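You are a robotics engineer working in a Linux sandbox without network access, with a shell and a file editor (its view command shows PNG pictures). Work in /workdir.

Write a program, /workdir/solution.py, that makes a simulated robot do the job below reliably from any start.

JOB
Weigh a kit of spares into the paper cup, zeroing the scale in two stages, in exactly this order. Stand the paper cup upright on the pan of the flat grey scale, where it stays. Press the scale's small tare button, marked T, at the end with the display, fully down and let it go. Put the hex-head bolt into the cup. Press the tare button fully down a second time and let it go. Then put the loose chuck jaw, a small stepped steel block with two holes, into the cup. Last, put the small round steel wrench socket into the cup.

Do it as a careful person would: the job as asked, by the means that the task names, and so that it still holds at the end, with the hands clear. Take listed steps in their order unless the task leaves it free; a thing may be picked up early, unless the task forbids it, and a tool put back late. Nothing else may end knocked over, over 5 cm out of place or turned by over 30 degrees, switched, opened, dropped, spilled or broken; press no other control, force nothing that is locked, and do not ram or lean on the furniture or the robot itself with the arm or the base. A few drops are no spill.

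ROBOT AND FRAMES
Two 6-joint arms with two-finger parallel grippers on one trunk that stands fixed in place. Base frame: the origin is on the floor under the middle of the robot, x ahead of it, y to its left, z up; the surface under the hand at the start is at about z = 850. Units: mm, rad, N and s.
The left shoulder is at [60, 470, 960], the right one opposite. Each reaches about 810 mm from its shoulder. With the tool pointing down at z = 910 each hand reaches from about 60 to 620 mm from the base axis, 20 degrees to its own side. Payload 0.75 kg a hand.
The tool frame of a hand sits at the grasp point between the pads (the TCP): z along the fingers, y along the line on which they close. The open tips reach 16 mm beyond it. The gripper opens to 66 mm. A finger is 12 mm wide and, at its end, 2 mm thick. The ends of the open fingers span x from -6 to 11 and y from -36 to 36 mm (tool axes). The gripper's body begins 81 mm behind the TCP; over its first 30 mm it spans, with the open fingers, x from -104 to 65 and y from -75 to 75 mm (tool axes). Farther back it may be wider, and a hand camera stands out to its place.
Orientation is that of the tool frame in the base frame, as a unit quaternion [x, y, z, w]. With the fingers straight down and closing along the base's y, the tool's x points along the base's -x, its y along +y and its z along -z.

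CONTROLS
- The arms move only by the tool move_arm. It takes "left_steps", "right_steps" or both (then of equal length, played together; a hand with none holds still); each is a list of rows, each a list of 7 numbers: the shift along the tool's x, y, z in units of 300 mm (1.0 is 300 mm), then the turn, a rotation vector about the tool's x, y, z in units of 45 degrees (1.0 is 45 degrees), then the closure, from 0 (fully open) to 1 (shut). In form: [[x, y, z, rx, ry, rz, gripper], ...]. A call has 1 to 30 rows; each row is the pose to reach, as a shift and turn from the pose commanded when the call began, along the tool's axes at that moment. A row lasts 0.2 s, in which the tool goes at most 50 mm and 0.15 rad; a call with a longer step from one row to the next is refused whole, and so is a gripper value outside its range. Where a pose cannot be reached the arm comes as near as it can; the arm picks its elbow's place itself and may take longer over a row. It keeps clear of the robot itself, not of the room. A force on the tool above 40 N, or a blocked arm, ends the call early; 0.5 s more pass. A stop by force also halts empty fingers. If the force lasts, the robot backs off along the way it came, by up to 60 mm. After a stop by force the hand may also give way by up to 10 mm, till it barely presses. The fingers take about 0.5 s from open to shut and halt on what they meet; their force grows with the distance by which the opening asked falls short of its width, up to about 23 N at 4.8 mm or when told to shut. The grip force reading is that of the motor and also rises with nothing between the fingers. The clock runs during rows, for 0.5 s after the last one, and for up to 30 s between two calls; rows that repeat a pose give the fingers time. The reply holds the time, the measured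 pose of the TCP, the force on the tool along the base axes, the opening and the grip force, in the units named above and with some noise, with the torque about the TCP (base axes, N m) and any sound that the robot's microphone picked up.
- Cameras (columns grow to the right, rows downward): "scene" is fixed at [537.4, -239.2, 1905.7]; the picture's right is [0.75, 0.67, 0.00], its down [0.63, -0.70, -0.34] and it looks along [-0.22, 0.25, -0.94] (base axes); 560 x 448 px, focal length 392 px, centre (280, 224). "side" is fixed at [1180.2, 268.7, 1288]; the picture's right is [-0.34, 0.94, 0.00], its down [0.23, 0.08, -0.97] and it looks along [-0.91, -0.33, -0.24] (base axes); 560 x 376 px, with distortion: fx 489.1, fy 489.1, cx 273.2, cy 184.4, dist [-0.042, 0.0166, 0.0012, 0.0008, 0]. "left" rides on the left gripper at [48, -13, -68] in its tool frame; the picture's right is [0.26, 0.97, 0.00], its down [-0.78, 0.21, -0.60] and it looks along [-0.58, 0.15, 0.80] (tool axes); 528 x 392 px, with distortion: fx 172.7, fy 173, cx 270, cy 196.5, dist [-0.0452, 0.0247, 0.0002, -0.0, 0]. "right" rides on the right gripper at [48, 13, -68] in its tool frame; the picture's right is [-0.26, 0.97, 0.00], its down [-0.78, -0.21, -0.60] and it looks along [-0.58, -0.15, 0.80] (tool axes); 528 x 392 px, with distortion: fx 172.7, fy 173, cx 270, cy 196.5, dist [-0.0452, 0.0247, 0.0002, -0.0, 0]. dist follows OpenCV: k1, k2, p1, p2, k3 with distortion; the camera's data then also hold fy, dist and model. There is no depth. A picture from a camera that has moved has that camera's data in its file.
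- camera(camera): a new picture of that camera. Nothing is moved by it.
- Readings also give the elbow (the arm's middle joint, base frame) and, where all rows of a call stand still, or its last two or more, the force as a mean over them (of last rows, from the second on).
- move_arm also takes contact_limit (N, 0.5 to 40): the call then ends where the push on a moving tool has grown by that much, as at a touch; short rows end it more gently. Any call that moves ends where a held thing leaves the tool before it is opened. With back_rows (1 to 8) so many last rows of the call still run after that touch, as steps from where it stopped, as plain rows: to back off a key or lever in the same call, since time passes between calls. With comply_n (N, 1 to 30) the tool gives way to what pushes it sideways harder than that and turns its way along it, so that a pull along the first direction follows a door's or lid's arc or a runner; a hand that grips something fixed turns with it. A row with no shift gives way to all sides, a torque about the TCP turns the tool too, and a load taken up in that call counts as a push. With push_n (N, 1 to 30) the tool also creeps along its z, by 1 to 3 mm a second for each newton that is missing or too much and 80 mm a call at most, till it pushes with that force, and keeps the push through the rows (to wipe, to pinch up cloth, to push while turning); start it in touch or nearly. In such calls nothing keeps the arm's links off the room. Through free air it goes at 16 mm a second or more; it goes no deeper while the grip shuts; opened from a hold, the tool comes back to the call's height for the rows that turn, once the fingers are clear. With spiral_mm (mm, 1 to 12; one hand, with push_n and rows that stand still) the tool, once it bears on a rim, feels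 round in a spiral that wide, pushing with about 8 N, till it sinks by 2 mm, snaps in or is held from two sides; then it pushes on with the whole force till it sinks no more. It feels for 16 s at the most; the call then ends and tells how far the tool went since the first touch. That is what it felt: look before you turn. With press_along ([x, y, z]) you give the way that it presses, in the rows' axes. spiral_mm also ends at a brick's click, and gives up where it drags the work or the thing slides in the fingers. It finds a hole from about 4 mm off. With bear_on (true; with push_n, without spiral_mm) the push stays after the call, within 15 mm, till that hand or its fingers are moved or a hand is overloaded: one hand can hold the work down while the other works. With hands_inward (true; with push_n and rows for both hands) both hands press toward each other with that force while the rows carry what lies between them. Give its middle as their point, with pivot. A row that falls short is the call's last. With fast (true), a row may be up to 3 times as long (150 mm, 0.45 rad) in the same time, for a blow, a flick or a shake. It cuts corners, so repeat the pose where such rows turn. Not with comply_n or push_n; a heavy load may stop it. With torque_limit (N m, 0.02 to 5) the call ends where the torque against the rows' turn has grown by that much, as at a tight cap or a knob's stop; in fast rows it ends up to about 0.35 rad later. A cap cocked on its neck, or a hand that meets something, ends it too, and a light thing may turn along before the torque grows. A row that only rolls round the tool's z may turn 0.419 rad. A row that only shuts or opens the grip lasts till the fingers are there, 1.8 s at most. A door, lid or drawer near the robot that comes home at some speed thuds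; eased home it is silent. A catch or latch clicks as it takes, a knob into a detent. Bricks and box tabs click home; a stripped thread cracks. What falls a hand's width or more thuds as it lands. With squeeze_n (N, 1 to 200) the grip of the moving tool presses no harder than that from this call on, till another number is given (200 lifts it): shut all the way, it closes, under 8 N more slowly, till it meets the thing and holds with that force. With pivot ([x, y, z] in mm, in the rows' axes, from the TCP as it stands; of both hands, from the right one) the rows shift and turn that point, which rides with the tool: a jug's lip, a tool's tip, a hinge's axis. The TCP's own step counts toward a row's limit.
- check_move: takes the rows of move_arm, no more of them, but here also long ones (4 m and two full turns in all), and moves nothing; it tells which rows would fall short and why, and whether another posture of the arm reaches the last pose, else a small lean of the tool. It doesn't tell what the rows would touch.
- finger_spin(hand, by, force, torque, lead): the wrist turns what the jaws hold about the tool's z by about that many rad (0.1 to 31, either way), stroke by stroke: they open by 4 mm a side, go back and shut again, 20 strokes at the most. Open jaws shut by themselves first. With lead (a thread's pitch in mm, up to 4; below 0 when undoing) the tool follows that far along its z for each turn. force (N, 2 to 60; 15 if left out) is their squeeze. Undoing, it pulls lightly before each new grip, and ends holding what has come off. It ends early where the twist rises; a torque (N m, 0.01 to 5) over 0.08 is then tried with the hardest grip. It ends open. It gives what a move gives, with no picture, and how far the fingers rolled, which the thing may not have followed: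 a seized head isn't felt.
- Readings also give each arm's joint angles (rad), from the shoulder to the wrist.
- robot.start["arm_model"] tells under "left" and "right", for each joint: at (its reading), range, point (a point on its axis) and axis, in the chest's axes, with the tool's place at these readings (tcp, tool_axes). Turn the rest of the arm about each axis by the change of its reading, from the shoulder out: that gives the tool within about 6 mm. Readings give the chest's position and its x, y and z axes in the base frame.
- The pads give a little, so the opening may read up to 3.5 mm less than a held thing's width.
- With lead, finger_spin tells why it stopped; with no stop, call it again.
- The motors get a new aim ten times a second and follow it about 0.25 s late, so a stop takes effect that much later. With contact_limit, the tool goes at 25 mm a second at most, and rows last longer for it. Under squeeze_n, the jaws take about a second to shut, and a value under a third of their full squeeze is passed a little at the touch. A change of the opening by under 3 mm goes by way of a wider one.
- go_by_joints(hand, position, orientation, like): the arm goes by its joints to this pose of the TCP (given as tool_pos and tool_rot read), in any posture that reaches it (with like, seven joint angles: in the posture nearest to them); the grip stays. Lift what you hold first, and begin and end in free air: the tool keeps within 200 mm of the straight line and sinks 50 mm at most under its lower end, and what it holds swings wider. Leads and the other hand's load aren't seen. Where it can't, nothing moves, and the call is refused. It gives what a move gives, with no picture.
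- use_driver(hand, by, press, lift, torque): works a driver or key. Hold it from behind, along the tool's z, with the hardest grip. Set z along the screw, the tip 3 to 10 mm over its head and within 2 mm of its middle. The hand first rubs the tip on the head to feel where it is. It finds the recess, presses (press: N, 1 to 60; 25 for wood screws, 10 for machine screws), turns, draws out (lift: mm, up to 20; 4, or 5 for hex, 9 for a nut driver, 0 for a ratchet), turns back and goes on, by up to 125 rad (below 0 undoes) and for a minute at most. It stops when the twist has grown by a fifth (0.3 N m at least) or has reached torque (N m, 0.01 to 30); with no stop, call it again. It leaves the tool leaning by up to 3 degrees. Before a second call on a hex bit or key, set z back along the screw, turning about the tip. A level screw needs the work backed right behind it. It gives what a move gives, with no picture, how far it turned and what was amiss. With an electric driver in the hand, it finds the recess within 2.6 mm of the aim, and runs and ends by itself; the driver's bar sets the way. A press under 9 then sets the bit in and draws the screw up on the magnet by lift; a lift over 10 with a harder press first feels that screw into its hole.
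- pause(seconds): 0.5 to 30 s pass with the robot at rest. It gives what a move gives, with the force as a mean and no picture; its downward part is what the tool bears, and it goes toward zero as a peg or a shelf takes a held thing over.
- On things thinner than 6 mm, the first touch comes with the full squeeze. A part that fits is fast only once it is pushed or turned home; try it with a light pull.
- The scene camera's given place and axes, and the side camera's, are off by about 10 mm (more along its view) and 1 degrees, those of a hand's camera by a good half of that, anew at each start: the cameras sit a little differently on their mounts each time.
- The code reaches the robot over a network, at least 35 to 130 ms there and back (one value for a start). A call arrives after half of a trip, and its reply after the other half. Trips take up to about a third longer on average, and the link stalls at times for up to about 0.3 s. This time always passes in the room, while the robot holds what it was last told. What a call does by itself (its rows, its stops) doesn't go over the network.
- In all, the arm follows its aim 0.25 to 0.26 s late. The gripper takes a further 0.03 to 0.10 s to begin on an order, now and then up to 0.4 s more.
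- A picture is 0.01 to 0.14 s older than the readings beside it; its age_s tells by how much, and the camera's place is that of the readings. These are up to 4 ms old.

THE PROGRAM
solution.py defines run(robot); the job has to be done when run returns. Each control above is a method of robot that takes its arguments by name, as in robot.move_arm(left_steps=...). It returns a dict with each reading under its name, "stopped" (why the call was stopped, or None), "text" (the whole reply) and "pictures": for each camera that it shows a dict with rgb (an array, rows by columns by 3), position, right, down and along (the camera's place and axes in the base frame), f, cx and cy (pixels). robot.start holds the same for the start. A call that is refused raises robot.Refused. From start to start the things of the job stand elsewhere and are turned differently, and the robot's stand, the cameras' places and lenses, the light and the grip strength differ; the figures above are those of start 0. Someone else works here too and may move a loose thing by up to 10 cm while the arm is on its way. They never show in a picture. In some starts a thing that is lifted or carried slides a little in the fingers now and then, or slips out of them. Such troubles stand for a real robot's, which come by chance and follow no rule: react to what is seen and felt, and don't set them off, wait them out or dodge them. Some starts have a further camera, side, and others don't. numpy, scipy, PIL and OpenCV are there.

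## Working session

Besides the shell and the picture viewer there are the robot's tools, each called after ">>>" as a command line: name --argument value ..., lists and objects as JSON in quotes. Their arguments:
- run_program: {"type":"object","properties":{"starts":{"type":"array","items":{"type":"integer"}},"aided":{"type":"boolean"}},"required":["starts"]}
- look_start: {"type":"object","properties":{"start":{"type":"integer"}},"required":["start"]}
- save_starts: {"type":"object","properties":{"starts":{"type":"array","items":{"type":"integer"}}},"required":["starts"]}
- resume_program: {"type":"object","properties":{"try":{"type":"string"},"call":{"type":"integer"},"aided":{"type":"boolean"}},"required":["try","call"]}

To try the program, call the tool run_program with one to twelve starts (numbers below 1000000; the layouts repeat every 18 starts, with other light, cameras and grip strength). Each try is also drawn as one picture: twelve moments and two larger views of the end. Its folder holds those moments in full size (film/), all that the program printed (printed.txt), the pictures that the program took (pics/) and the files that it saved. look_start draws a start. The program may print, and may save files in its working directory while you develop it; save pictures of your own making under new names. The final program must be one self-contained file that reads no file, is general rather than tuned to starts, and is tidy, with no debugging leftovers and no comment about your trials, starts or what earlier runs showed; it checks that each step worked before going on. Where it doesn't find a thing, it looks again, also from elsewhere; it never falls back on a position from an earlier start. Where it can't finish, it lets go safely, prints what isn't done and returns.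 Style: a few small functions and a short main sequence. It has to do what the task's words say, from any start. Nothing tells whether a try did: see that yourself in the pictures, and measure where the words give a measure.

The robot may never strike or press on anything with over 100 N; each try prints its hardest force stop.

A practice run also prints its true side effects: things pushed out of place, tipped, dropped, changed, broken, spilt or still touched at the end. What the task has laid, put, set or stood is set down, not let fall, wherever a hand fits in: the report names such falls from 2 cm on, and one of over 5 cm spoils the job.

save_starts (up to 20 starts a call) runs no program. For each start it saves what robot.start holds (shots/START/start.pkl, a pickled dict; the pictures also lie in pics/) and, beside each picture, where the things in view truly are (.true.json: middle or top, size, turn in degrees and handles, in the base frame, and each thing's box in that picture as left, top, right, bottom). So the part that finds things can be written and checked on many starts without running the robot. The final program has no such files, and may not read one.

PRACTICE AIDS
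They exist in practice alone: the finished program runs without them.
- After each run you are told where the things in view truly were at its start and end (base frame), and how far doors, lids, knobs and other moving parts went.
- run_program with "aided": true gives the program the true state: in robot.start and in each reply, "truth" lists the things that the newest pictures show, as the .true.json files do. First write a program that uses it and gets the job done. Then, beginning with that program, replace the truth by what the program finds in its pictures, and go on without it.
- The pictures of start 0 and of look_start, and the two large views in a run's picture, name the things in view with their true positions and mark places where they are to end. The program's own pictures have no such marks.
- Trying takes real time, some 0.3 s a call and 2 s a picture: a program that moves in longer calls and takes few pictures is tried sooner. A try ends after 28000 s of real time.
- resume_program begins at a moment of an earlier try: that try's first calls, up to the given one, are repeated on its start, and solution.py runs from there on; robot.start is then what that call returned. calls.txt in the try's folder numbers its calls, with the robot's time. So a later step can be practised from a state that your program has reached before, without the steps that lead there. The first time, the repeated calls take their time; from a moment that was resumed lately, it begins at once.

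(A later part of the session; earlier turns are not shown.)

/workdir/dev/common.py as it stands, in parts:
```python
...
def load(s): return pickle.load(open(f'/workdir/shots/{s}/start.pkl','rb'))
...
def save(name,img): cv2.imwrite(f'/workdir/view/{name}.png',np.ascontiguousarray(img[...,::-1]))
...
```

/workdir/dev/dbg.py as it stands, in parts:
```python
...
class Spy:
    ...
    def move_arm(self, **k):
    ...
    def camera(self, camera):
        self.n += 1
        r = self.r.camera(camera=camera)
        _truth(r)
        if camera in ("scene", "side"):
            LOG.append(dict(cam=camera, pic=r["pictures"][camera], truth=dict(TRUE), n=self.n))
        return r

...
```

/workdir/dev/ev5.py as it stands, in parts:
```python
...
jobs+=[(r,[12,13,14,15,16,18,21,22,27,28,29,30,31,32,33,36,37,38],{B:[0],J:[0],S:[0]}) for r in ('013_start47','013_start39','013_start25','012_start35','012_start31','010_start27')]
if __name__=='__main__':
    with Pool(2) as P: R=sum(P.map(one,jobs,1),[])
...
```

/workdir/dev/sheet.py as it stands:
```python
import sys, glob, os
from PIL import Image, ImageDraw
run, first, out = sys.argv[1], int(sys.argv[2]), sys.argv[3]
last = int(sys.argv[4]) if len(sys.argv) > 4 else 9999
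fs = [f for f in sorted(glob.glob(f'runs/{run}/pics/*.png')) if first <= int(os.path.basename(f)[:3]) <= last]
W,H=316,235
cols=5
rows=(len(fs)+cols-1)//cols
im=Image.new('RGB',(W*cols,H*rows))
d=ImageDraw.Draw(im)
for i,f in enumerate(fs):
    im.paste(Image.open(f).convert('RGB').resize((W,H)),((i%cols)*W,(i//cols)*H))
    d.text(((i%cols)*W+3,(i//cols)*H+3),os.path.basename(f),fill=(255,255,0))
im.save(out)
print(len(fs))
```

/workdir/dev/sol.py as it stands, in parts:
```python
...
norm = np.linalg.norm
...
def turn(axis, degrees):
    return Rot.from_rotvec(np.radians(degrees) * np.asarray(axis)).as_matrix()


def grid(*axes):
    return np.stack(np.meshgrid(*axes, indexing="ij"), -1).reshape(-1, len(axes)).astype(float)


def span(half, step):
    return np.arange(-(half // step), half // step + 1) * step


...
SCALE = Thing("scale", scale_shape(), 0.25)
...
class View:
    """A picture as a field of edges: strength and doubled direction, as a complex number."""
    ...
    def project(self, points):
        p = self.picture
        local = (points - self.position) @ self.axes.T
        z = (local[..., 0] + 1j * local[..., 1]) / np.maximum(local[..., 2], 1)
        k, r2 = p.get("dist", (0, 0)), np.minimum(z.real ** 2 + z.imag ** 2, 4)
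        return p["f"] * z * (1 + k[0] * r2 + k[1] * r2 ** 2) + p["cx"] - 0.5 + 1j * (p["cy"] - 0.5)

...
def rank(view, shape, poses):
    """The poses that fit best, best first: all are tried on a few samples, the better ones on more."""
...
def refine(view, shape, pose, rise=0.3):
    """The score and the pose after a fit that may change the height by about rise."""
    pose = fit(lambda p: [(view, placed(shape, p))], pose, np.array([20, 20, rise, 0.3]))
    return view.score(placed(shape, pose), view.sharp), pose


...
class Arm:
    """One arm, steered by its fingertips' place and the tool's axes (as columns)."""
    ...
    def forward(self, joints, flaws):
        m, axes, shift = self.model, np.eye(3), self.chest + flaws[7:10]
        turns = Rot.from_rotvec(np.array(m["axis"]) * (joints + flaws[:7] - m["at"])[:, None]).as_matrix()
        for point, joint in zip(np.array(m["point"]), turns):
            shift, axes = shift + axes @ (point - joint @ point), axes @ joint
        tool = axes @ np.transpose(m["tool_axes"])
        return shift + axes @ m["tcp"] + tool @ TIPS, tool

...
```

>>> run_program --starts '[121,122,123,124,125,126,127,128,129]'

```text
start 121: the program ran to its end; ended at 373 s after 220 calls; force stops 0; side effects: none; picture: runs/027_start121/film.png
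truly, at the start (base frame, mm): paper cup middle [382.0, 317.0, 906.0], turned -7.0 degrees; parts scale pan top [426.0, 32.0, 868.0], turned -180.0 degrees; parts scale tare button middle [371.0, 136.0, 869.0], slid to -0.0 (shut 0.0, open 2.0); bolt middle [419.0, -115.0, 859.0], turned -155.0 degrees; spare chuck jaw middle [451.0, -183.0, 868.0], turned 80.0 degrees; socket middle [384.0, -208.0, 864.0], turned 142.0 degrees; parts scale middle [426.0, 50.0, 859.0], turned -180.0 degrees
truly, at the end (base frame, mm): paper cup middle [404.0, 5.0, 924.0], turned -30.0 degrees; parts scale pan top [426.0, 32.0, 868.0], turned -180.0 degrees; parts scale tare button middle [371.0, 136.0, 869.0], slid to -0.0 (shut 0.0, open 2.0); bolt middle [403.0, 5.0, 890.0], turned -122.0 degrees; spare chuck jaw middle [412.0, -4.0, 911.0], turned 55.0 degrees; socket middle [391.0, 12.0, 912.0], turned 149.0 degrees; raw casting middle [591.0, 477.0, 898.0], turned -87.0 degrees; hex key middle [576.0, -500.0, 852.0], turned -78.0 degrees
truly, parts that move: parts scale tare button slides from 0 (shut) to 2 (open) mm: -0 at the start, -0 to 2 on the way, -0 at the end; left table drawer slides from 0 (shut) to 320 (open) mm: 0 at the start, 0 to 0 on the way, 0 at the end; right table drawer slides from 0 (shut) to 320 (open) mm: 0 at the start, 0 to 0 on the way, 0 at the end

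start 122: the program ran to its end; ended at 360 s after 232 calls; force stops 0; side effects: none; picture: runs/027_start122/film.png
truly, at the start (base frame, mm): paper cup middle [324.0, 192.0, 906.0], turned 175.0 degrees; parts scale pan top [400.0, -28.0, 868.0], turned 180.0 degrees; parts scale tare button middle [345.0, 76.0, 869.0], slid to -0.0 (shut 0.0, open 2.0); bolt middle [501.0, -247.0, 859.0], turned -18.0 degrees; spare chuck jaw middle [319.0, -284.0, 868.0], turned 169.0 degrees; socket middle [385.0, -331.0, 864.0], turned -2.0 degrees; parts scale middle [400.0, -10.0, 859.0], turned 180.0 degrees; raw casting middle [565.0, 417.0, 898.0], turned -87.0 degrees; red-marked casting middle [564.0, 554.0, 898.0], turned -92.0 degrees
truly, at the end (base frame, mm): paper cup middle [398.0, -35.0, 924.0], turned 173.0 degrees; parts scale pan top [400.0, -28.0, 868.0], turned 180.0 degrees; parts scale tare button middle [345.0, 76.0, 869.0], slid to -0.0 (shut 0.0, open 2.0); bolt middle [399.0, -36.0, 890.0], turned 47.0 degrees; spare chuck jaw middle [395.0, -39.0, 912.0], turned -131.0 degrees; socket middle [386.0, -48.0, 929.0], turned -60.0 degrees; raw casting middle [565.0, 417.0, 898.0], turned -87.0 degrees; red-marked casting middle [564.0, 554.0, 898.0], turned -92.0 degrees; hex key middle [550.0, -560.0, 852.0], turned -78.0 degrees
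truly, parts that move: parts scale tare button slides from 0 (shut) to 2 (open) mm: -0 at the start, -0 to 2 on the way, -0 at the end; left table drawer slides from 0 (shut) to 320 (open) mm: 0 at the start, 0 to 0 on the way, 0 at the end; right table drawer slides from 0 (shut) to 320 (open) mm: 0 at the start, 0 to 0 on the way, 0 at the end

start 123: the program ran to its end; ended at 440 s after 285 calls; force stops 0; side effects: none; picture: runs/027_start123/film.png
truly, at the start (base frame, mm): paper cup middle [356.0, 209.0, 906.0], turned -45.0 degrees; parts scale pan top [382.0, -18.0, 868.0], turned 180.0 degrees; parts scale tare button middle [327.0, 86.0, 869.0], slid to -0.0 (shut 0.0, open 2.0); bolt middle [530.0, -106.0, 859.0], turned 88.0 degrees; spare chuck jaw middle [342.0, -230.0, 868.0], turned 69.0 degrees; socket middle [452.0, -320.0, 864.0], turned 130.0 degrees; parts scale middle [382.0, 0.0, 859.0], turned 180.0 degrees
truly, at the end (base frame, mm): paper cup middle [383.0, -18.0, 924.0], turned -56.0 degrees; parts scale pan top [382.0, -18.0, 868.0], turned 180.0 degrees; parts scale tare button middle [327.0, 86.0, 869.0], slid to -0.0 (shut 0.0, open 2.0); bolt middle [383.0, -18.0, 890.0], turned 58.0 degrees; spare chuck jaw middle [373.0, -12.0, 912.0], turned 46.0 degrees; socket middle [393.0, -27.0, 904.0], turned 169.0 degrees; raw casting middle [547.0, 427.0, 898.0], turned -87.0 degrees; red-marked casting middle [546.0, 564.0, 898.0], turned -92.0 degrees; hex key middle [532.0, -550.0, 852.0], turned -78.0 degrees
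truly, parts that move: parts scale tare button slides from 0 (shut) to 2 (open) mm: -0 at the start, -0 to 2 on the way, -0 at the end; left table drawer slides from 0 (shut) to 320 (open) mm: 0 at the start, 0 to 0 on the way, 0 at the end; right table drawer slides from 0 (shut) to 320 (open) mm: 0 at the start, 0 to 0 on the way, 0 at the end

start 124: the program ran to its end; ended at 373 s after 219 calls; force stops 0; side effects: none; picture: runs/027_start124/film.png
truly, at the start (base frame, mm): paper cup middle [377.0, 196.0, 906.0], turned 158.0 degrees; parts scale pan top [367.0, -68.0, 868.0], turned 180.0 degrees; parts scale tare button middle [312.0, 36.0, 869.0], slid to -0.0 (shut 0.0, open 2.0); bolt middle [442.0, -217.0, 859.0], turned 168.0 degrees; spare chuck jaw middle [330.0, -260.0, 868.0], turned -40.0 degrees; socket middle [461.0, -267.0, 864.0], turned 44.0 degrees; parts scale middle [367.0, -50.0, 859.0], turned 180.0 degrees; red-marked casting middle [531.0, 514.0, 898.0], turned -92.0 degrees; raw casting middle [532.0, 377.0, 898.0], turned -87.0 degrees; parts tray middle [604.0, 445.0, 867.0], turned -90.0 degrees; raw casting middle [664.0, 514.0, 898.0], turned -88.0 degrees
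truly, at the end (base frame, mm): paper cup middle [365.0, -65.0, 924.0], turned 143.0 degrees; parts scale pan top [367.0, -68.0, 868.0], turned 180.0 degrees; parts scale tare button middle [312.0, 36.0, 869.0], slid to -0.0 (shut 0.0, open 2.0); bolt middle [364.0, -65.0, 890.0], turned -129.0 degrees; spare chuck jaw middle [364.0, -71.0, 913.0], turned 52.0 degrees; socket middle [359.0, -75.0, 933.0], turned 47.0 degrees; raw casting middle [532.0, 377.0, 898.0], turned -87.0 degrees; red-marked casting middle [531.0, 514.0, 898.0], turned -92.0 degrees; hex key middle [517.0, -600.0, 852.0], turned -78.0 degrees
truly, parts that move: parts scale tare button slides from 0 (shut) to 2 (open) mm: -0 at the start, -0 to 2 on the way, -0 at the end; left table drawer slides from 0 (shut) to 320 (open) mm: 0 at the start, 0 to 0 on the way, 0 at the end; right table drawer slides from 0 (shut) to 320 (open) mm: 0 at the start, 0 to 0 on the way, 0 at the end

start 125: the program ran to its end; ended at 370 s after 219 calls; force stops 0; side effects: none; picture: runs/027_start125/film.png
truly, at the start (base frame, mm): paper cup middle [330.0, 203.0, 906.0], turned -28.0 degrees; parts scale pan top [375.0, -18.0, 868.0], turned -180.0 degrees; parts scale tare button middle [320.0, 86.0, 869.0], slid to -0.0 (shut 0.0, open 2.0); bolt middle [479.0, -306.0, 859.0], turned 19.0 degrees; spare chuck jaw middle [312.0, -182.0, 868.0], turned 144.0 degrees; socket middle [305.0, -324.0, 864.0], turned 141.0 degrees; parts scale middle [375.0, 0.0, 859.0], turned -180.0 degrees
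truly, at the end (base frame, mm): paper cup middle [376.0, -20.0, 924.0], turned -31.0 degrees; parts scale pan top [375.0, -18.0, 868.0], turned -180.0 degrees; parts scale tare button middle [320.0, 86.0, 869.0], slid to -0.0 (shut 0.0, open 2.0); bolt middle [377.0, -21.0, 892.0], turned 51.0 degrees; spare chuck jaw middle [377.0, -22.0, 915.0], turned -125.0 degrees; socket middle [375.0, -12.0, 937.0], turned 143.0 degrees; raw casting middle [540.0, 427.0, 898.0], turned -87.0 degrees; hex key middle [525.0, -550.0, 852.0], turned -78.0 degrees
truly, parts that move: parts scale tare button slides from 0 (shut) to 2 (open) mm: -0 at the start, -0 to 2 on the way, -0 at the end; left table drawer slides from 0 (shut) to 320 (open) mm: 0 at the start, 0 to 0 on the way, 0 at the end; right table drawer slides from 0 (shut) to 320 (open) mm: 0 at the start, 0 to 0 on the way, 0 at the end

start 126: the program ran to its end; ended at 387 s after 219 calls; force stops 0; side effects: none; picture: runs/027_start126/film.png
truly, at the start (base frame, mm): paper cup middle [423.0, 288.0, 906.0], turned -170.0 degrees; parts scale pan top [416.0, -18.0, 868.0], turned -180.0 degrees; parts scale tare button middle [361.0, 86.0, 869.0], slid to -0.0 (shut 0.0, open 2.0); bolt middle [542.0, -310.0, 859.0], turned -40.0 degrees; spare chuck jaw middle [479.0, -144.0, 868.0], turned -12.0 degrees; socket middle [444.0, -303.0, 864.0], turned 167.0 degrees; parts scale middle [416.0, 0.0, 859.0], turned -180.0 degrees
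truly, at the end (base frame, mm): paper cup middle [452.0, 7.0, 924.0], turned 127.0 degrees; parts scale pan top [416.0, -18.0, 868.0], turned 180.0 degrees; parts scale tare button middle [361.0, 86.0, 869.0], slid to -0.0 (shut 0.0, open 2.0); bolt middle [453.0, 7.0, 890.0], turned 48.0 degrees; spare chuck jaw middle [443.0, 12.0, 909.0], turned 58.0 degrees; socket middle [458.0, -6.0, 913.0], turned -176.0 degrees; raw casting middle [581.0, 427.0, 898.0], turned -87.0 degrees; red-marked casting middle [580.0, 564.0, 898.0], turned -92.0 degrees
truly, parts that move: parts scale tare button slides from 0 (shut) to 2 (open) mm: -0 at the start, -0 to 2 on the way, -0 at the end; left table drawer slides from 0 (shut) to 320 (open) mm: 0 at the start, 0 to 0 on the way, 0 at the end; right table drawer slides from 0 (shut) to 320 (open) mm: 0 at the start, 0 to 0 on the way, 0 at the end

start 127: the program ran to its end; ended at 410 s after 253 calls; force stops 0; side effects: none; picture: runs/027_start127/film.png
truly, at the start (base frame, mm): paper cup middle [377.0, 388.0, 906.0], turned 155.0 degrees; parts scale pan top [366.0, 82.0, 868.0], turned -180.0 degrees; parts scale tare button middle [311.0, 186.0, 869.0], slid to -0.0 (shut 0.0, open 2.0); bolt middle [392.0, -229.0, 859.0], turned -112.0 degrees; spare chuck jaw middle [311.0, -76.0, 868.0], turned -3.0 degrees; socket middle [446.0, -47.0, 864.0], turned -108.0 degrees; parts scale middle [366.0, 100.0, 859.0], turned -180.0 degrees; pin gauge middle [531.0, -576.0, 893.0], turned -90.0 degrees; hex key middle [516.0, -450.0, 852.0], turned -78.0 degrees; pin gauge middle [531.0, -608.0, 893.0], turned -90.0 degrees; pin gauge middle [531.0, -640.0, 893.0], turned -90.0 degrees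; pin gauge middle [531.0, -672.0, 893.0], turned -90.0 degrees; pin gauge block middle [531.0, -640.0, 865.0], turned -90.0 degrees; pin gauge middle [531.0, -704.0, 893.0], turned -90.0 degrees; parts tray middle [603.0, 275.0, 867.0], turned -90.0 degrees; tool holder middle [330.0, -855.0, 937.0], turned -90.0 degrees
truly, at the end (base frame, mm): paper cup middle [340.0, 55.0, 924.0], turned 123.0 degrees; parts scale pan top [366.0, 82.0, 868.0], turned -180.0 degrees; parts scale tare button middle [311.0, 186.0, 869.0], slid to -0.0 (shut 0.0, open 2.0); bolt middle [340.0, 55.0, 889.0], turned -116.0 degrees; spare chuck jaw middle [337.0, 51.0, 913.0], turned 64.0 degrees; socket middle [325.0, 47.0, 931.0], turned -61.0 degrees; hex key middle [516.0, -450.0, 852.0], turned -78.0 degrees; raw casting middle [531.0, 527.0, 898.0], turned -87.0 degrees; pin gauge middle [531.0, -576.0, 893.0], turned -90.0 degrees; pin gauge middle [531.0, -672.0, 893.0], turned -90.0 degrees; pin gauge block middle [531.0, -640.0, 865.0], turned -90.0 degrees; red-marked casting middle [530.0, 664.0, 898.0], turned -92.0 degrees
truly, parts that move: parts scale tare button slides from 0 (shut) to 2 (open) mm: -0 at the start, -0 to 2 on the way, -0 at the end; left table drawer slides from 0 (shut) to 320 (open) mm: 0 at the start, 0 to 0 on the way, 0 at the end; right table drawer slides from 0 (shut) to 320 (open) mm: 0 at the start, 0 to 0 on the way, 0 at the end

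start 128: the program ran to its end; ended at 364 s after 232 calls; force stops 0; side effects: none; picture: runs/027_start128/film.png
truly, at the start (base frame, mm): paper cup middle [378.0, 148.0, 906.0], turned 13.0 degrees; parts scale pan top [450.0, -157.0, 868.0], turned 180.0 degrees; parts scale tare button middle [395.0, -53.0, 869.0], slid to -0.0 (shut 0.0, open 2.0); bolt middle [447.0, -325.0, 859.0], turned -156.0 degrees; spare chuck jaw middle [323.0, -260.0, 868.0], turned -104.0 degrees; socket middle [371.0, -335.0, 864.0], turned -131.0 degrees; parts scale middle [450.0, -139.0, 859.0], turned 180.0 degrees; red-marked casting middle [614.0, 425.0, 898.0], turned -92.0 degrees; raw casting middle [615.0, 288.0, 898.0], turned -87.0 degrees
truly, at the end (base frame, mm): paper cup middle [430.0, -134.0, 924.0], turned 5.0 degrees; parts scale pan top [450.0, -157.0, 868.0], turned 180.0 degrees; parts scale tare button middle [395.0, -53.0, 869.0], slid to -0.0 (shut 0.0, open 2.0); bolt middle [430.0, -134.0, 890.0], turned -137.0 degrees; spare chuck jaw middle [420.0, -130.0, 909.0], turned -103.0 degrees; socket middle [445.0, -141.0, 893.0], turned -40.0 degrees; red-marked casting middle [614.0, 425.0, 898.0], turned -92.0 degrees
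truly, parts that move: parts scale tare button slides from 0 (shut) to 2 (open) mm: -0 at the start, -0 to 2 on the way, -0 at the end; left table drawer slides from 0 (shut) to 320 (open) mm: 0 at the start, 0 to 0 on the way, 0 at the end; right table drawer slides from 0 (shut) to 320 (open) mm: 0 at the start, 0 to 0 on the way, 0 at the end

start 129: the program ran to its end; ended at 431 s after 264 calls; force stops 0; side effects: none; picture: runs/027_start129/film.png
truly, at the start (base frame, mm): paper cup middle [341.0, 337.0, 906.0], turned 176.0 degrees; parts scale pan top [372.0, 32.0, 868.0], turned -180.0 degrees; parts scale tare button middle [317.0, 136.0, 869.0], slid to -0.0 (shut 0.0, open 2.0); bolt middle [557.0, -189.0, 859.0], turned -80.0 degrees; spare chuck jaw middle [337.0, -134.0, 868.0], turned -108.0 degrees; socket middle [443.0, -227.0, 864.0], turned 78.0 degrees; parts scale middle [372.0, 50.0, 859.0], turned -180.0 degrees; parts tray middle [609.0, 225.0, 867.0], turned -90.0 degrees; left table drawer middle [432.0, 190.0, 726.0], slid to 0.0 (shut 0.0, open 320.0); machined pump housing middle [667.0, 294.0, 898.0], turned -87.0 degrees
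truly, at the end (base frame, mm): paper cup middle [354.0, 9.0, 924.0], turned 149.0 degrees; parts scale pan top [372.0, 32.0, 868.0], turned 180.0 degrees; parts scale tare button middle [317.0, 136.0, 869.0], slid to -0.0 (shut 0.0, open 2.0); bolt middle [354.0, 9.0, 891.0], turned -123.0 degrees; spare chuck jaw middle [352.0, 5.0, 914.0], turned -122.0 degrees; socket middle [349.0, -8.0, 930.0], turned -180.0 degrees; raw casting middle [537.0, 477.0, 898.0], turned -87.0 degrees; hex key middle [522.0, -500.0, 852.0], turned -78.0 degrees; red-marked casting middle [536.0, 614.0, 898.0], turned -92.0 degrees; pin gauge middle [537.0, -626.0, 893.0], turned -90.0 degrees
truly, parts that move: parts scale tare button slides from 0 (shut) to 2 (open) mm: -0 at the start, -0 to 2 on the way, -0 at the end; left table drawer slides from 0 (shut) to 320 (open) mm: 0 at the start, 0 to 0 on the way, 0 at the end; right table drawer slides from 0 (shut) to 320 (open) mm: 0 at the start, 0 to 0 on the way, 0 at the end
```

```bash
cd /workdir && for d in runs/026_* runs/027_*; do echo -n "${d#runs/} printed=$(wc -c < $d/printed.txt) same=$(cmp -s $d/solution.py solution.py && echo y): "; ls $d/pics/*.png | xargs -n1 basename | tail -n +28 | sed 's/.png//; s/_left/L/; s/_right/R/' | tr '\n' ' '; echo; done; python3 dev/sheet.py 027_start126 85 /tmp/s126.png
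```

```text
026_start112 printed=0 same=y: 090L 094L 115L 120L 136R 139R 143R 147R 164R 175R 181L 197R 202R 215R 228R 231R 235R 248R 261R 
026_start113 printed=0 same=y: 090L 094L 116L 121L 137R 141R 154R 166R 171L 187R 191R 203R 219R 223R 228R 241R 252R 
026_start114 printed=0 same=y: 091L 095L 115L 119L 136R 140R 154R 167R 173L 188R 192R 204R 217R 220R 224R 236R 249R 
026_start115 printed=0 same=y: 090L 094L 114L 118L 135R 139R 151R 165R 170L 186R 190R 194R 199R 203R 216R 229R 233R 236R 240R 243R 247R 259R 270R 
026_start116 printed=0 same=y: 090L 094L 114L 118L 134R 138R 151R 162R 168L 184R 189R 201R 213R 216R 221R 232R 245R 
026_start117 printed=0 same=y: 090L 094L 115L 120L 137R 141R 155R 168R 173L 190R 194R 206R 219R 222R 227R 240R 253R 
026_start118 printed=0 same=y: 091L 095L 115L 119L 136R 140R 154R 159R 172R 178R 191R 207R 213L 228R 231R 234R 237R 240R 244R 248L 251L 254L 257L 260L 264L 269R 273R 285R 300R 304R 309R 321R 334R 
026_start119 printed=0 same=y: 089L 093L 106L 111L 131L 136L 152R 155R 161R 174R 189R 195L 210R 215R 228R 239R 243R 246R 249R 252R 255R 259R 265R 270R 273R 277R 280R 284R 296R 311R 
026_start120 printed=0 same=y: 089L 093L 112L 117L 133R 137R 151R 163R 168L 184R 188R 200R 213R 217R 221R 232R 244R 
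027_start121 printed=0 same=y: 089L 093L 112L 117L 133R 138R 152R 163R 169L 186R 190R 203R 215R 218R 224R 235R 249R 
027_start122 printed=0 same=y: 089L 093L 114L 119L 135R 141R 154R 166R 171L 187R 191R 195R 200R 204R 216R 229R 232R 237R 249R 262R 
027_start123 printed=0 same=y: 090L 094L 114L 118L 134R 138R 150R 155R 167R 182R 187L 203R 206R 209R 212R 215R 218R 223L 226L 229L 232L 235L 238L 243R 247R 251R 255R 261R 272R 285R 288R 293R 304R 317R 
027_start124 printed=0 same=y: 089L 093L 113L 117L 134R 138R 152R 165R 170L 186R 190R 202R 215R 218R 224R 235R 248R 
027_start125 printed=0 same=y: 090L 094L 114L 118L 135R 139R 152R 164R 170L 186R 190R 202R 215R 218R 223R 234R 249R 
027_start126 printed=0 same=y: 090L 094L 115L 120L 136R 140R 153R 165R 171L 187R 192R 205R 217R 221R 226R 238R 251R 
027_start127 printed=0 same=y: 089L 093L 112L 117L 133R 136R 140R 144L 148L 151L 156R 159R 163R 167R 180R 193R 199L 214R 218R 231R 246R 249R 255R 271R 285R 
027_start128 printed=0 same=y: 090L 094L 114L 118L 135R 139R 151R 166R 171L 187R 192R 196R 201R 206R 217R 230R 233R 237R 249R 262R 
027_start129 printed=0 same=y: 091L 095L 114L 118L 135R 138R 142R 146L 150L 153L 158R 161R 165R 171R 183R 198R 204L 220R 225R 238R 254R 257R 261R 264R 268R 273R 286R 299R 
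18
```

View /tmp/s126.png

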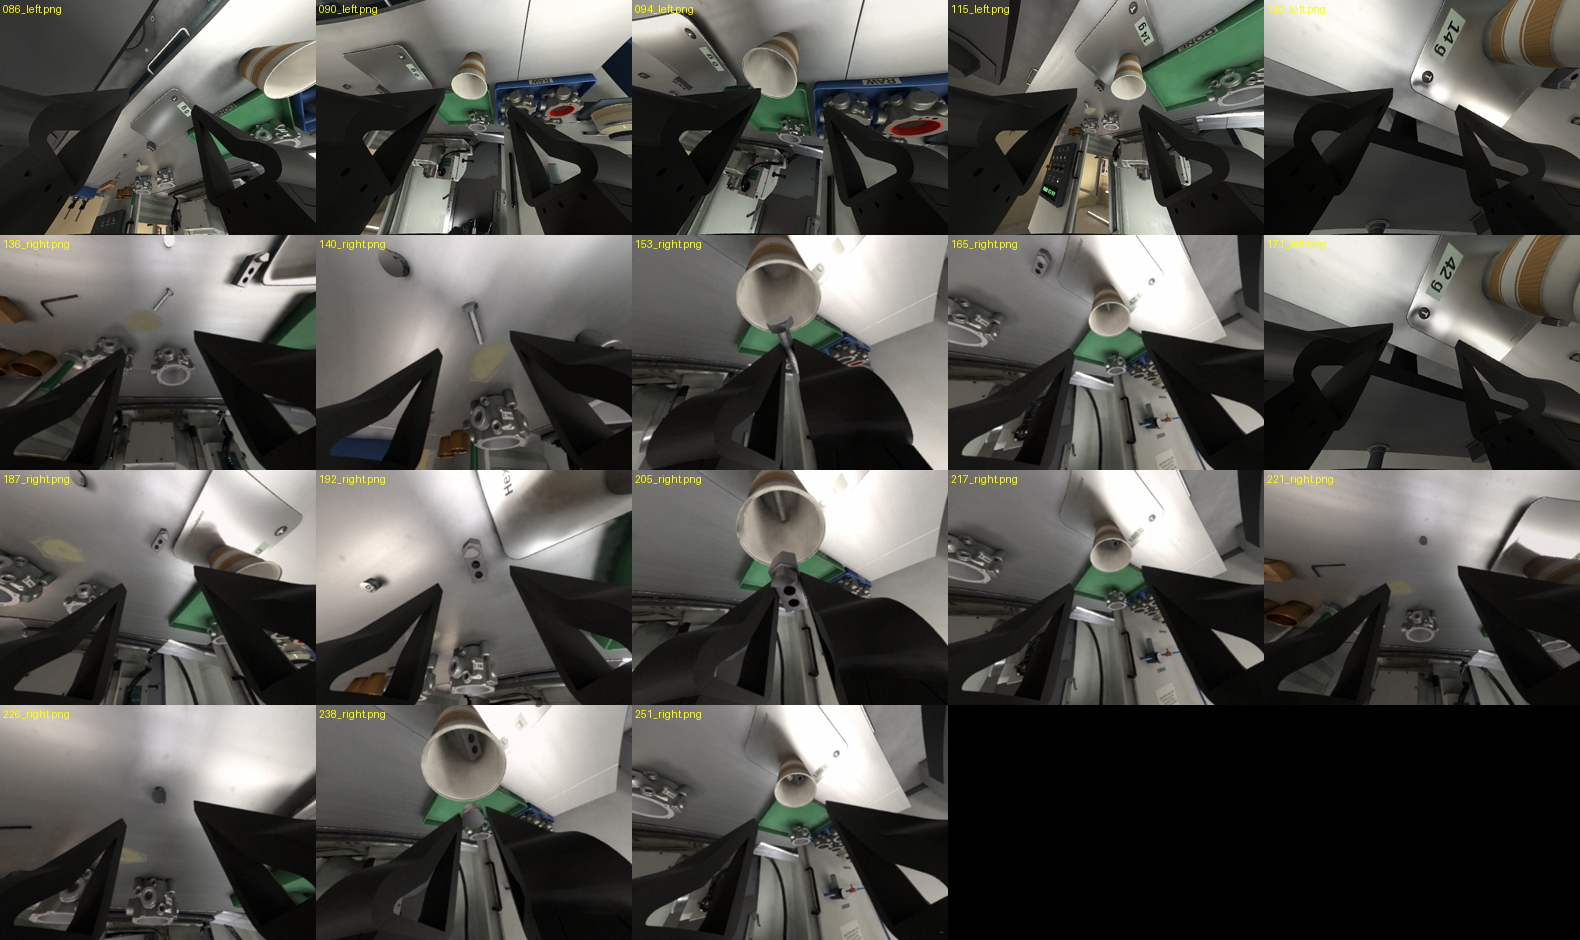

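```bash
cd /workdir && python3 - <<'EOF'
from PIL import Image, ImageDraw
sel={'026_start118':'136R 140R 154R 159R 172R 178R 191R 207R 213L 269R 273R 285R',
     '026_start119':'089L 093L 106L 111L 131L 239R 243R 246R 265R 277R 284R 296R',
     '027_start123':'134R 138R 150R 155R 167R 182R 243R 251R 261R 272R 293R 317R'}
W,H=264,196
im=Image.new('RGB',(W*6,H*6)); d=ImageDraw.Draw(im); i=0
for r,names in sel.items():
    for n in names.split():
        f=f"runs/{r}/pics/{n[:3]}_{'left' if n[3]=='L' else 'right'}.png"
        im.paste(Image.open(f).convert('RGB').resize((W,H)),((i%6)*W,(i//6)*H)); d.text(((i%6)*W+3,(i//6)*H+3),r[-3:]+' '+n,fill=(255,255,0)); i+=1
im.save('/tmp/long.png')
EOF
sed -n 80,100p runs/027_start126/calls.txt | awk '{printf "%s %s %s; ", $1,$2,$4}'; ls runs/027_start126/film
```

```text
80 123.1 move_arm; 81 124.1 move_arm; 82 124.8 move_arm; 83 126.0 move_arm; 84 127.2 move_arm; 85 128.3 move_arm; 86 132.3 move_arm; 87 133.0 move_arm; 88 134.0 move_arm; 89 134.9 move_arm; 90 135.7 move_arm; 91 136.9 move_arm; 92 138.7 move_arm; 93 139.8 move_arm; 94 141.2 move_arm; 95 142.3 pause; 96 142.4 camera; 97 147.1 move_arm; 98 148.5 move_arm; 99 149.6 pause; 100 149.7 camera; 00_0s.png
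01_21s.png
02_39s.png
03_65s.png
04_82s.png
05_98s.png
06_132s.png
07_156s.png
08_220s.png
09_292s.png
10_343s.png
11_387s.png
```

View /tmp/long.png

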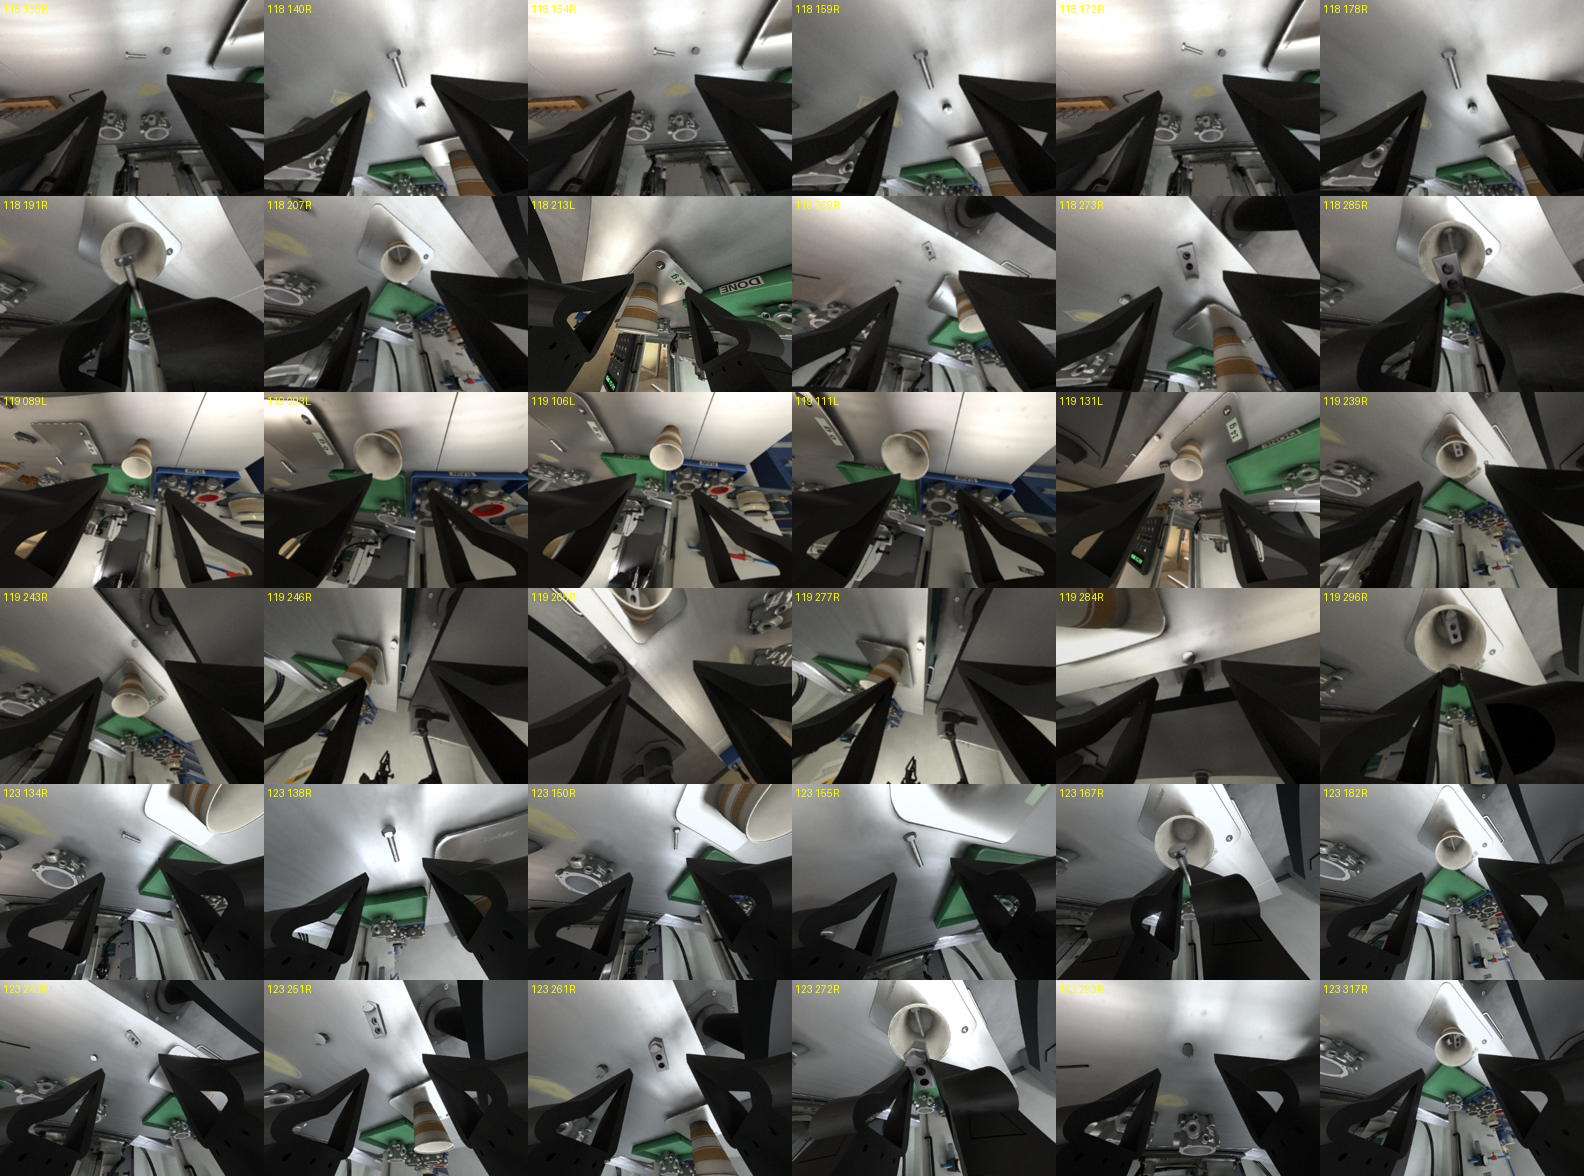

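```bash
cd /workdir && for s in 026_start118:112:170 027_start123:112:142; do IFS=: read r a b <<<"$s"; echo $r; awk -v a=$a -v b=$b 'NR>=a&&NR<=b{printf "%s:%.1f%s ", $1,$2-p,($4=="move_arm"?"":substr($4,1,1))}{p=$2}' runs/$r/calls.txt; echo; done
cat > /tmp/q.py <<'EOF'
import pickle,sys,glob,numpy as np
sys.path.insert(0,'/workdir/dev')
import sol
np.set_printoptions(suppress=True,precision=1,linewidth=160)
out=[]
for f in sorted(glob.glob('/workdir/runs/0*/log.pkl')):
    if int(f.split('/')[-2][:3])<13: continue
    D=pickle.load(open(f,'rb'))
    if 'arm_model' not in D['start']: continue
    for e in D['log']:
        if e['cam']=='right' and 6<e['gap']<11 and 'bolt' in e['truth'] and e['truth']['bolt']['centre'][2]>950:
            a=sol.Arm.__new__(sol.Arm); a.model=D['start']['arm_model']['right']; a.chest=np.array(D['start']['chest position'])
            t,A=a.forward(e['joints'],e['flaws'])
            rel=A.T@(np.array(e['truth']['bolt']['centre'])+e['off']-t)
            out.append((f.split('/')[-2],round(-rel[2],1),round(e['gap'],1))); break
print(out); print(np.percentile([o[1] for o in out],[0,10,50,90,100]))
EOF
python3 /tmp/q.py
```

```text
026_start118
112:1.1p 113:0.0c 114:3.7 115:1.4 116:1.1p 117:0.1c 118:2.2 119:1.0 120:1.0 121:0.8 122:1.0 123:1.3 124:0.8 125:1.8 126:1.0 127:2.8 128:1.1p 129:0.0c 130:4.1 131:1.4 132:0.8 133:1.1p 134:0.0c 135:2.7 136:1.0 137:1.0 138:0.8 139:1.0 140:1.4 141:0.8 142:1.6 143:1.0 144:2.6 145:1.1p 146:0.1c 147:3.5 148:1.4 149:0.8 150:1.1p 151:0.0c 152:2.0 153:1.0 154:0.8 155:0.8 156:1.0 157:1.4 158:0.9 159:2.4 160:3.4 161:0.8 162:1.1p 163:0.1c 164:1.6 165:1.0 166:0.8 167:0.9 168:1.0 169:1.5 170:0.8 
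027_start123
112:1.1p 113:0.1c 114:3.8 115:1.4 116:1.0p 117:0.1c 118:1.8 119:0.7 120:1.0 121:0.8 122:1.0 123:1.6 124:0.9 125:2.5 126:1.0 127:1.1p 128:0.0c 129:2.6 130:1.6 131:1.1p 132:0.0c 133:2.0 134:0.8 135:1.0 136:0.9 137:1.0 138:1.5 139:1.0 140:1.5 141:1.7 142:1.1p 
[('013_start25', np.float64(6.9), 8.4), ('013_start38', np.float64(5.5), 8.5), ('013_start39', np.float64(9.7), 8.4), ('013_start40', np.float64(7.5), 8.4), ('013_start41', np.float64(9.0), 8.2), ('013_start47', np.float64(5.3), 8.6), ('014_start39', np.float64(7.0), 8.4), ('014_start42', np.float64(6.2), 8.4), ('014_start44', np.float64(7.2), 8.4), ('014_start45', np.float64(6.7), 8.2), ('017_start44', np.float64(6.1), 8.4), ('017_start46', np.float64(7.5), 8.4), ('017_start48', np.float64(7.3), 8.5), ('017_start49', np.float64(5.4), 8.5), ('018_start49', np.float64(4.3), 8.1), ('018_start50', np.float64(5.7), 8.4), ('019_start39', np.float64(8.6), 8.4), ('019_start41', np.float64(7.8), 8.4), ('021_start102', np.float64(5.9), 8.4), ('021_start111', np.float64(6.5), 8.4), ('025_start111', np.float64(4.6), 8.4), ('025_start39', np.float64(6.2), 8.4), ('025_start48', np.float64(6.2), 8.5), ('025_start57', np.float64(8.9), 8.5), ('025_start75', np.float64(3.2), 8.2), ('025_start93', np.float64(6.0), 8.4)]
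[3.2 4.9 6.3 8.8 9.7]
```

```bash
cd /workdir && cat > solution.py <<'EOF'
def run(robot):
    s = robot.start
    print([s.get(k) for k in ("right_tool_pos", "right_wrist_force", "right_finger_gap", "right_grasp_force", "stopped")])
    for i in range(5):
        r = robot.camera(camera="right")
        print([(t["centre"], t["tilt"]) for t in r.get("truth", []) if t["name"] == "bolt"])
        r = robot.move_arm(right_steps=[[0, 0, -15 / 300, 0, 0, 0, 1]])
        print([r.get(k) for k in ("right_tool_pos", "right_finger_gap", "stopped")])
EOF
```

```text
(no output)
```

>>> resume_program --try "026_start118" --call 139 --aided true

```text
start 118: the program ran to its end; ended at 234 s after 10 calls; force stops 0; side effects: none; picture: runs/028_start118/film.png
truly, at the start (base frame, mm): paper cup middle [441.0, 248.0, 906.0], turned -170.0 degrees; parts scale pan top [450.0, -84.0, 868.0], turned 180.0 degrees; parts scale tare button middle [395.0, 20.0, 869.0], slid to -0.0 (shut 0.0, open 2.0); bolt middle [480.0, -396.0, 859.0], turned 80.0 degrees; spare chuck jaw middle [336.0, -251.0, 868.0], turned -129.0 degrees; socket middle [473.0, -311.0, 864.0], turned -49.0 degrees; parts scale middle [450.0, -66.0, 859.0], turned 180.0 degrees
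truly, at the end (base frame, mm): paper cup middle [427.0, -69.0, 924.0], turned 170.0 degrees; parts scale pan top [450.0, -84.0, 868.0], turned 180.0 degrees; parts scale tare button middle [395.0, 20.0, 869.0], slid to -0.0 (shut 0.0, open 2.0); bolt middle [465.0, -395.0, 859.0], turned 72.0 degrees; spare chuck jaw middle [336.0, -251.0, 868.0], turned -129.0 degrees; socket middle [473.0, -311.0, 864.0], turned -49.0 degrees; right table drawer middle [432.0, -510.0, 726.0], slid to 0.0 (shut 0.0, open 320.0); hex key middle [600.0, -616.0, 852.0], turned -78.0 degrees; machined pump housing middle [747.0, -337.0, 894.0], turned -84.0 degrees; machined pump housing middle [727.0, -516.0, 894.0], turned -114.0 degrees; parts scale middle [450.0, -66.0, 859.0], turned 180.0 degrees; pin gauge middle [615.0, -774.0, 893.0], turned -90.0 degrees; plug gauge middle [770.0, -666.0, 912.0], turned -90.0 degrees; pin gauge middle [615.0, -806.0, 893.0], turned -90.0 degrees; pin gauge block middle [615.0, -806.0, 865.0], turned -90.0 degrees
truly, parts that move: parts scale tare button slides from 0 (shut) to 2 (open) mm: -0 at the start, -0 to 2 on the way, -0 at the end; left table drawer slides from 0 (shut) to 320 (open) mm: 0 at the start, 0 to 0 on the way, 0 at the end; right table drawer slides from 0 (shut) to 320 (open) mm: 0 at the start, 0 to 0 on the way, 0 at the end
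[[470.9, -391.6, 866.2], [-6.0, 0.6, 0.6], 8.5, 25.2, None]
[([471.0, -394.0, 859.0], 1)]
[[466.5, -392.8, 868.2], 8.5, None]
[([466.0, -396.0, 861.0], 3)]
[[466.6, -393.2, 879.5], 9.7, None]
[([465.0, -395.0, 859.0], 0)]
[[467.6, -393.5, 895.7], 0.0, 'stopped in row 1 (right hand): the held thing left the tool; the commanded pose is now the measured one']
[([465.0, -395.0, 859.0], 0)]
[[463.6, -394.2, 897.5], 0.0, None]
[([465.0, -395.0, 859.0], 0)]
[[462.8, -393.8, 908.2], 0.0, None]
```

>>> resume_program --try "027_start123" --call 137 --aided true

```text
start 123: the program ran to its end; ended at 244 s after 10 calls; force stops 0; side effects: bolt is still touched; picture: runs/029_start123/film.png
truly, at the start (base frame, mm): paper cup middle [356.0, 209.0, 906.0], turned -45.0 degrees; parts scale pan top [382.0, -18.0, 868.0], turned 180.0 degrees; parts scale tare button middle [327.0, 86.0, 869.0], slid to -0.0 (shut 0.0, open 2.0); bolt middle [530.0, -106.0, 859.0], turned 88.0 degrees; spare chuck jaw middle [342.0, -230.0, 868.0], turned 69.0 degrees; socket middle [452.0, -320.0, 864.0], turned 130.0 degrees; parts scale middle [382.0, 0.0, 859.0], turned 180.0 degrees
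truly, at the end (base frame, mm): paper cup middle [384.0, -21.0, 924.0], turned -56.0 degrees; parts scale pan top [382.0, -18.0, 868.0], turned 180.0 degrees; parts scale tare button middle [327.0, 86.0, 869.0], slid to -0.0 (shut 0.0, open 2.0); bolt middle [501.0, -96.0, 904.0], turned 35.0 degrees; spare chuck jaw middle [342.0, -230.0, 868.0], turned 69.0 degrees; socket middle [452.0, -320.0, 864.0], turned 130.0 degrees; parts scale middle [382.0, 0.0, 859.0], turned 180.0 degrees; machined pump housing middle [679.0, -271.0, 894.0], turned -84.0 degrees; parts tray middle [619.0, 175.0, 867.0], turned -90.0 degrees; left table drawer middle [432.0, 140.0, 726.0], slid to 0.0 (shut 0.0, open 320.0); machined pump housing middle [659.0, -450.0, 894.0], turned -114.0 degrees; machined pump housing middle [677.0, 244.0, 898.0], turned -87.0 degrees; raw casting middle [547.0, 427.0, 898.0], turned -87.0 degrees; red-marked casting middle [546.0, 564.0, 898.0], turned -92.0 degrees
truly, parts that move: parts scale tare button slides from 0 (shut) to 2 (open) mm: -0 at the start, -0 to 2 on the way, -0 at the end; left table drawer slides from 0 (shut) to 320 (open) mm: 0 at the start, 0 to 0 on the way, 0 at the end; right table drawer slides from 0 (shut) to 320 (open) mm: 0 at the start, 0 to 0 on the way, 0 at the end
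[[507.1, -80.5, 867.9], [15.0, 12.7, 6.1], 8.4, 33.1, None]
[([503.0, -73.0, 856.0], 119)]
[[505.1, -84.8, 868.4], 8.4, None]
[([501.0, -78.0, 857.0], 120)]
[[503.3, -92.3, 873.2], 8.4, None]
[([499.0, -86.0, 862.0], 120)]
[[503.6, -96.2, 887.6], 8.4, None]
[([499.0, -90.0, 876.0], 120)]
[[504.5, -98.9, 900.8], 8.4, None]
[([500.0, -93.0, 889.0], 120)]
[[505.7, -102.8, 915.6], 8.4, None]
```

```bash
cd /workdir && cp dev/sol.py solution.py
```

```text
(no output)
```

```bash
cd /workdir && cmp solution.py dev/sol.py && cat > dev/disp.py <<'EOF'
import sys,glob,json,os,re,numpy as np,cv2
sys.path.insert(0,'/workdir/dev')
import sol
from PIL import Image,ImageDraw
SC={112:(420,0),113:(350,0),114:(450,-115),115:(400,-31),116:(400,-23),117:(365,50),118:(450,-66),119:(414,50),120:(362,50),121:(426,50),122:(400,-10),123:(382,0),124:(367,-50),125:(375,0),126:(416,0),127:(366,100),128:(450,-139),129:(372,50)}
def crop(f,xy):
    p=json.load(open(f[:-4]+'.json')); p={k:(np.array(v) if isinstance(v,list) else v) for k,v in p.items()}
    p['rgb']=np.array(Image.open(f).convert('RGB')); v=sol.View(p)
    c=v.project(np.array([xy[0],xy[1]+86,868.]))
    if not(5<c.real<523 and -15<c.imag<260) or np.linalg.norm(v.position-(xy[0],xy[1]+86,868))>430: return None
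    poses=np.r_[xy,850,0]+sol.grid(sol.span(40,2.5),sol.span(40,2.5),sol.span(15,15),sol.span(.1,.05))
    s,pose=sol.refine(v,sol.SCALE.shape,sol.rank(v,sol.SCALE.shape,poses)[0],15)
    u,w=np.meshgrid(np.linspace(38,-38,152),np.linspace(70,102,64))
    px=v.project(np.stack([u,w,0*u+18],-1)@sol.turn(sol.UP,np.degrees(pose[3])).T+pose[:3])
    im=cv2.remap(p['rgb'],px.real.astype('f4'),px.imag.astype('f4'),cv2.INTER_CUBIC).astype(float)
    g=im.mean(-1); lo,hi=np.percentile(g[12:-12,18:-18],[1,97])
    return Image.fromarray(np.clip((g-lo)/(hi-lo+1)*255,0,255).astype('u1')).convert('RGB')
def row(d):
    n=int(d[-3:]); fs=sorted(glob.glob(d+'/pics/*_left.png')+glob.glob(d+'/pics/*_right.png'))
    fs=[f for f in fs if int(os.path.basename(f)[:3])>110]
    L=[f for f in fs if 'left' in f]
    first=next(i for i,f in enumerate(fs) if 'right' in f)
    singles=[f for i,f in enumerate(fs[1:-1],1) if 'left' in f and 'right' in fs[i-1] and 'right' in fs[i+1] and i>first]
    p1,p2=fs[first-1] if n!=119 else [f for f in L if '/136_' in f][0],singles[0]
    later=[(f,crop(f,SC[n])) for f in fs[fs.index(p2)+1:]]
    later=[x for x in later if x[1] is not None][-7:]
    return n,[(f,crop(f,SC[n])) for f in (p1,p2)]+later
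if __name__=='__main__':
    from multiprocessing import Pool
    R=Pool(4).map(row,sorted(glob.glob('runs/026_*')+glob.glob('runs/027_*')))
    im=Image.new('RGB',(40+156*9,66*len(R)),(40,40,90)); d=ImageDraw.Draw(im)
    for j,(n,cs) in enumerate(R):
        d.text((4,j*66+25),str(n),fill=(255,255,0))
        for i,(f,c) in enumerate(cs):
            if c: im.paste(c,(40+156*i,66*j)); d.text((42+156*i,66*j),os.path.basename(f)[:3],fill=(255,0,0))
    im.save('/tmp/disp.png')
EOF
time python3 dev/disp.py
```

```text
real	0m26.721s
user	0m49.229s
sys	0m1.480s
```

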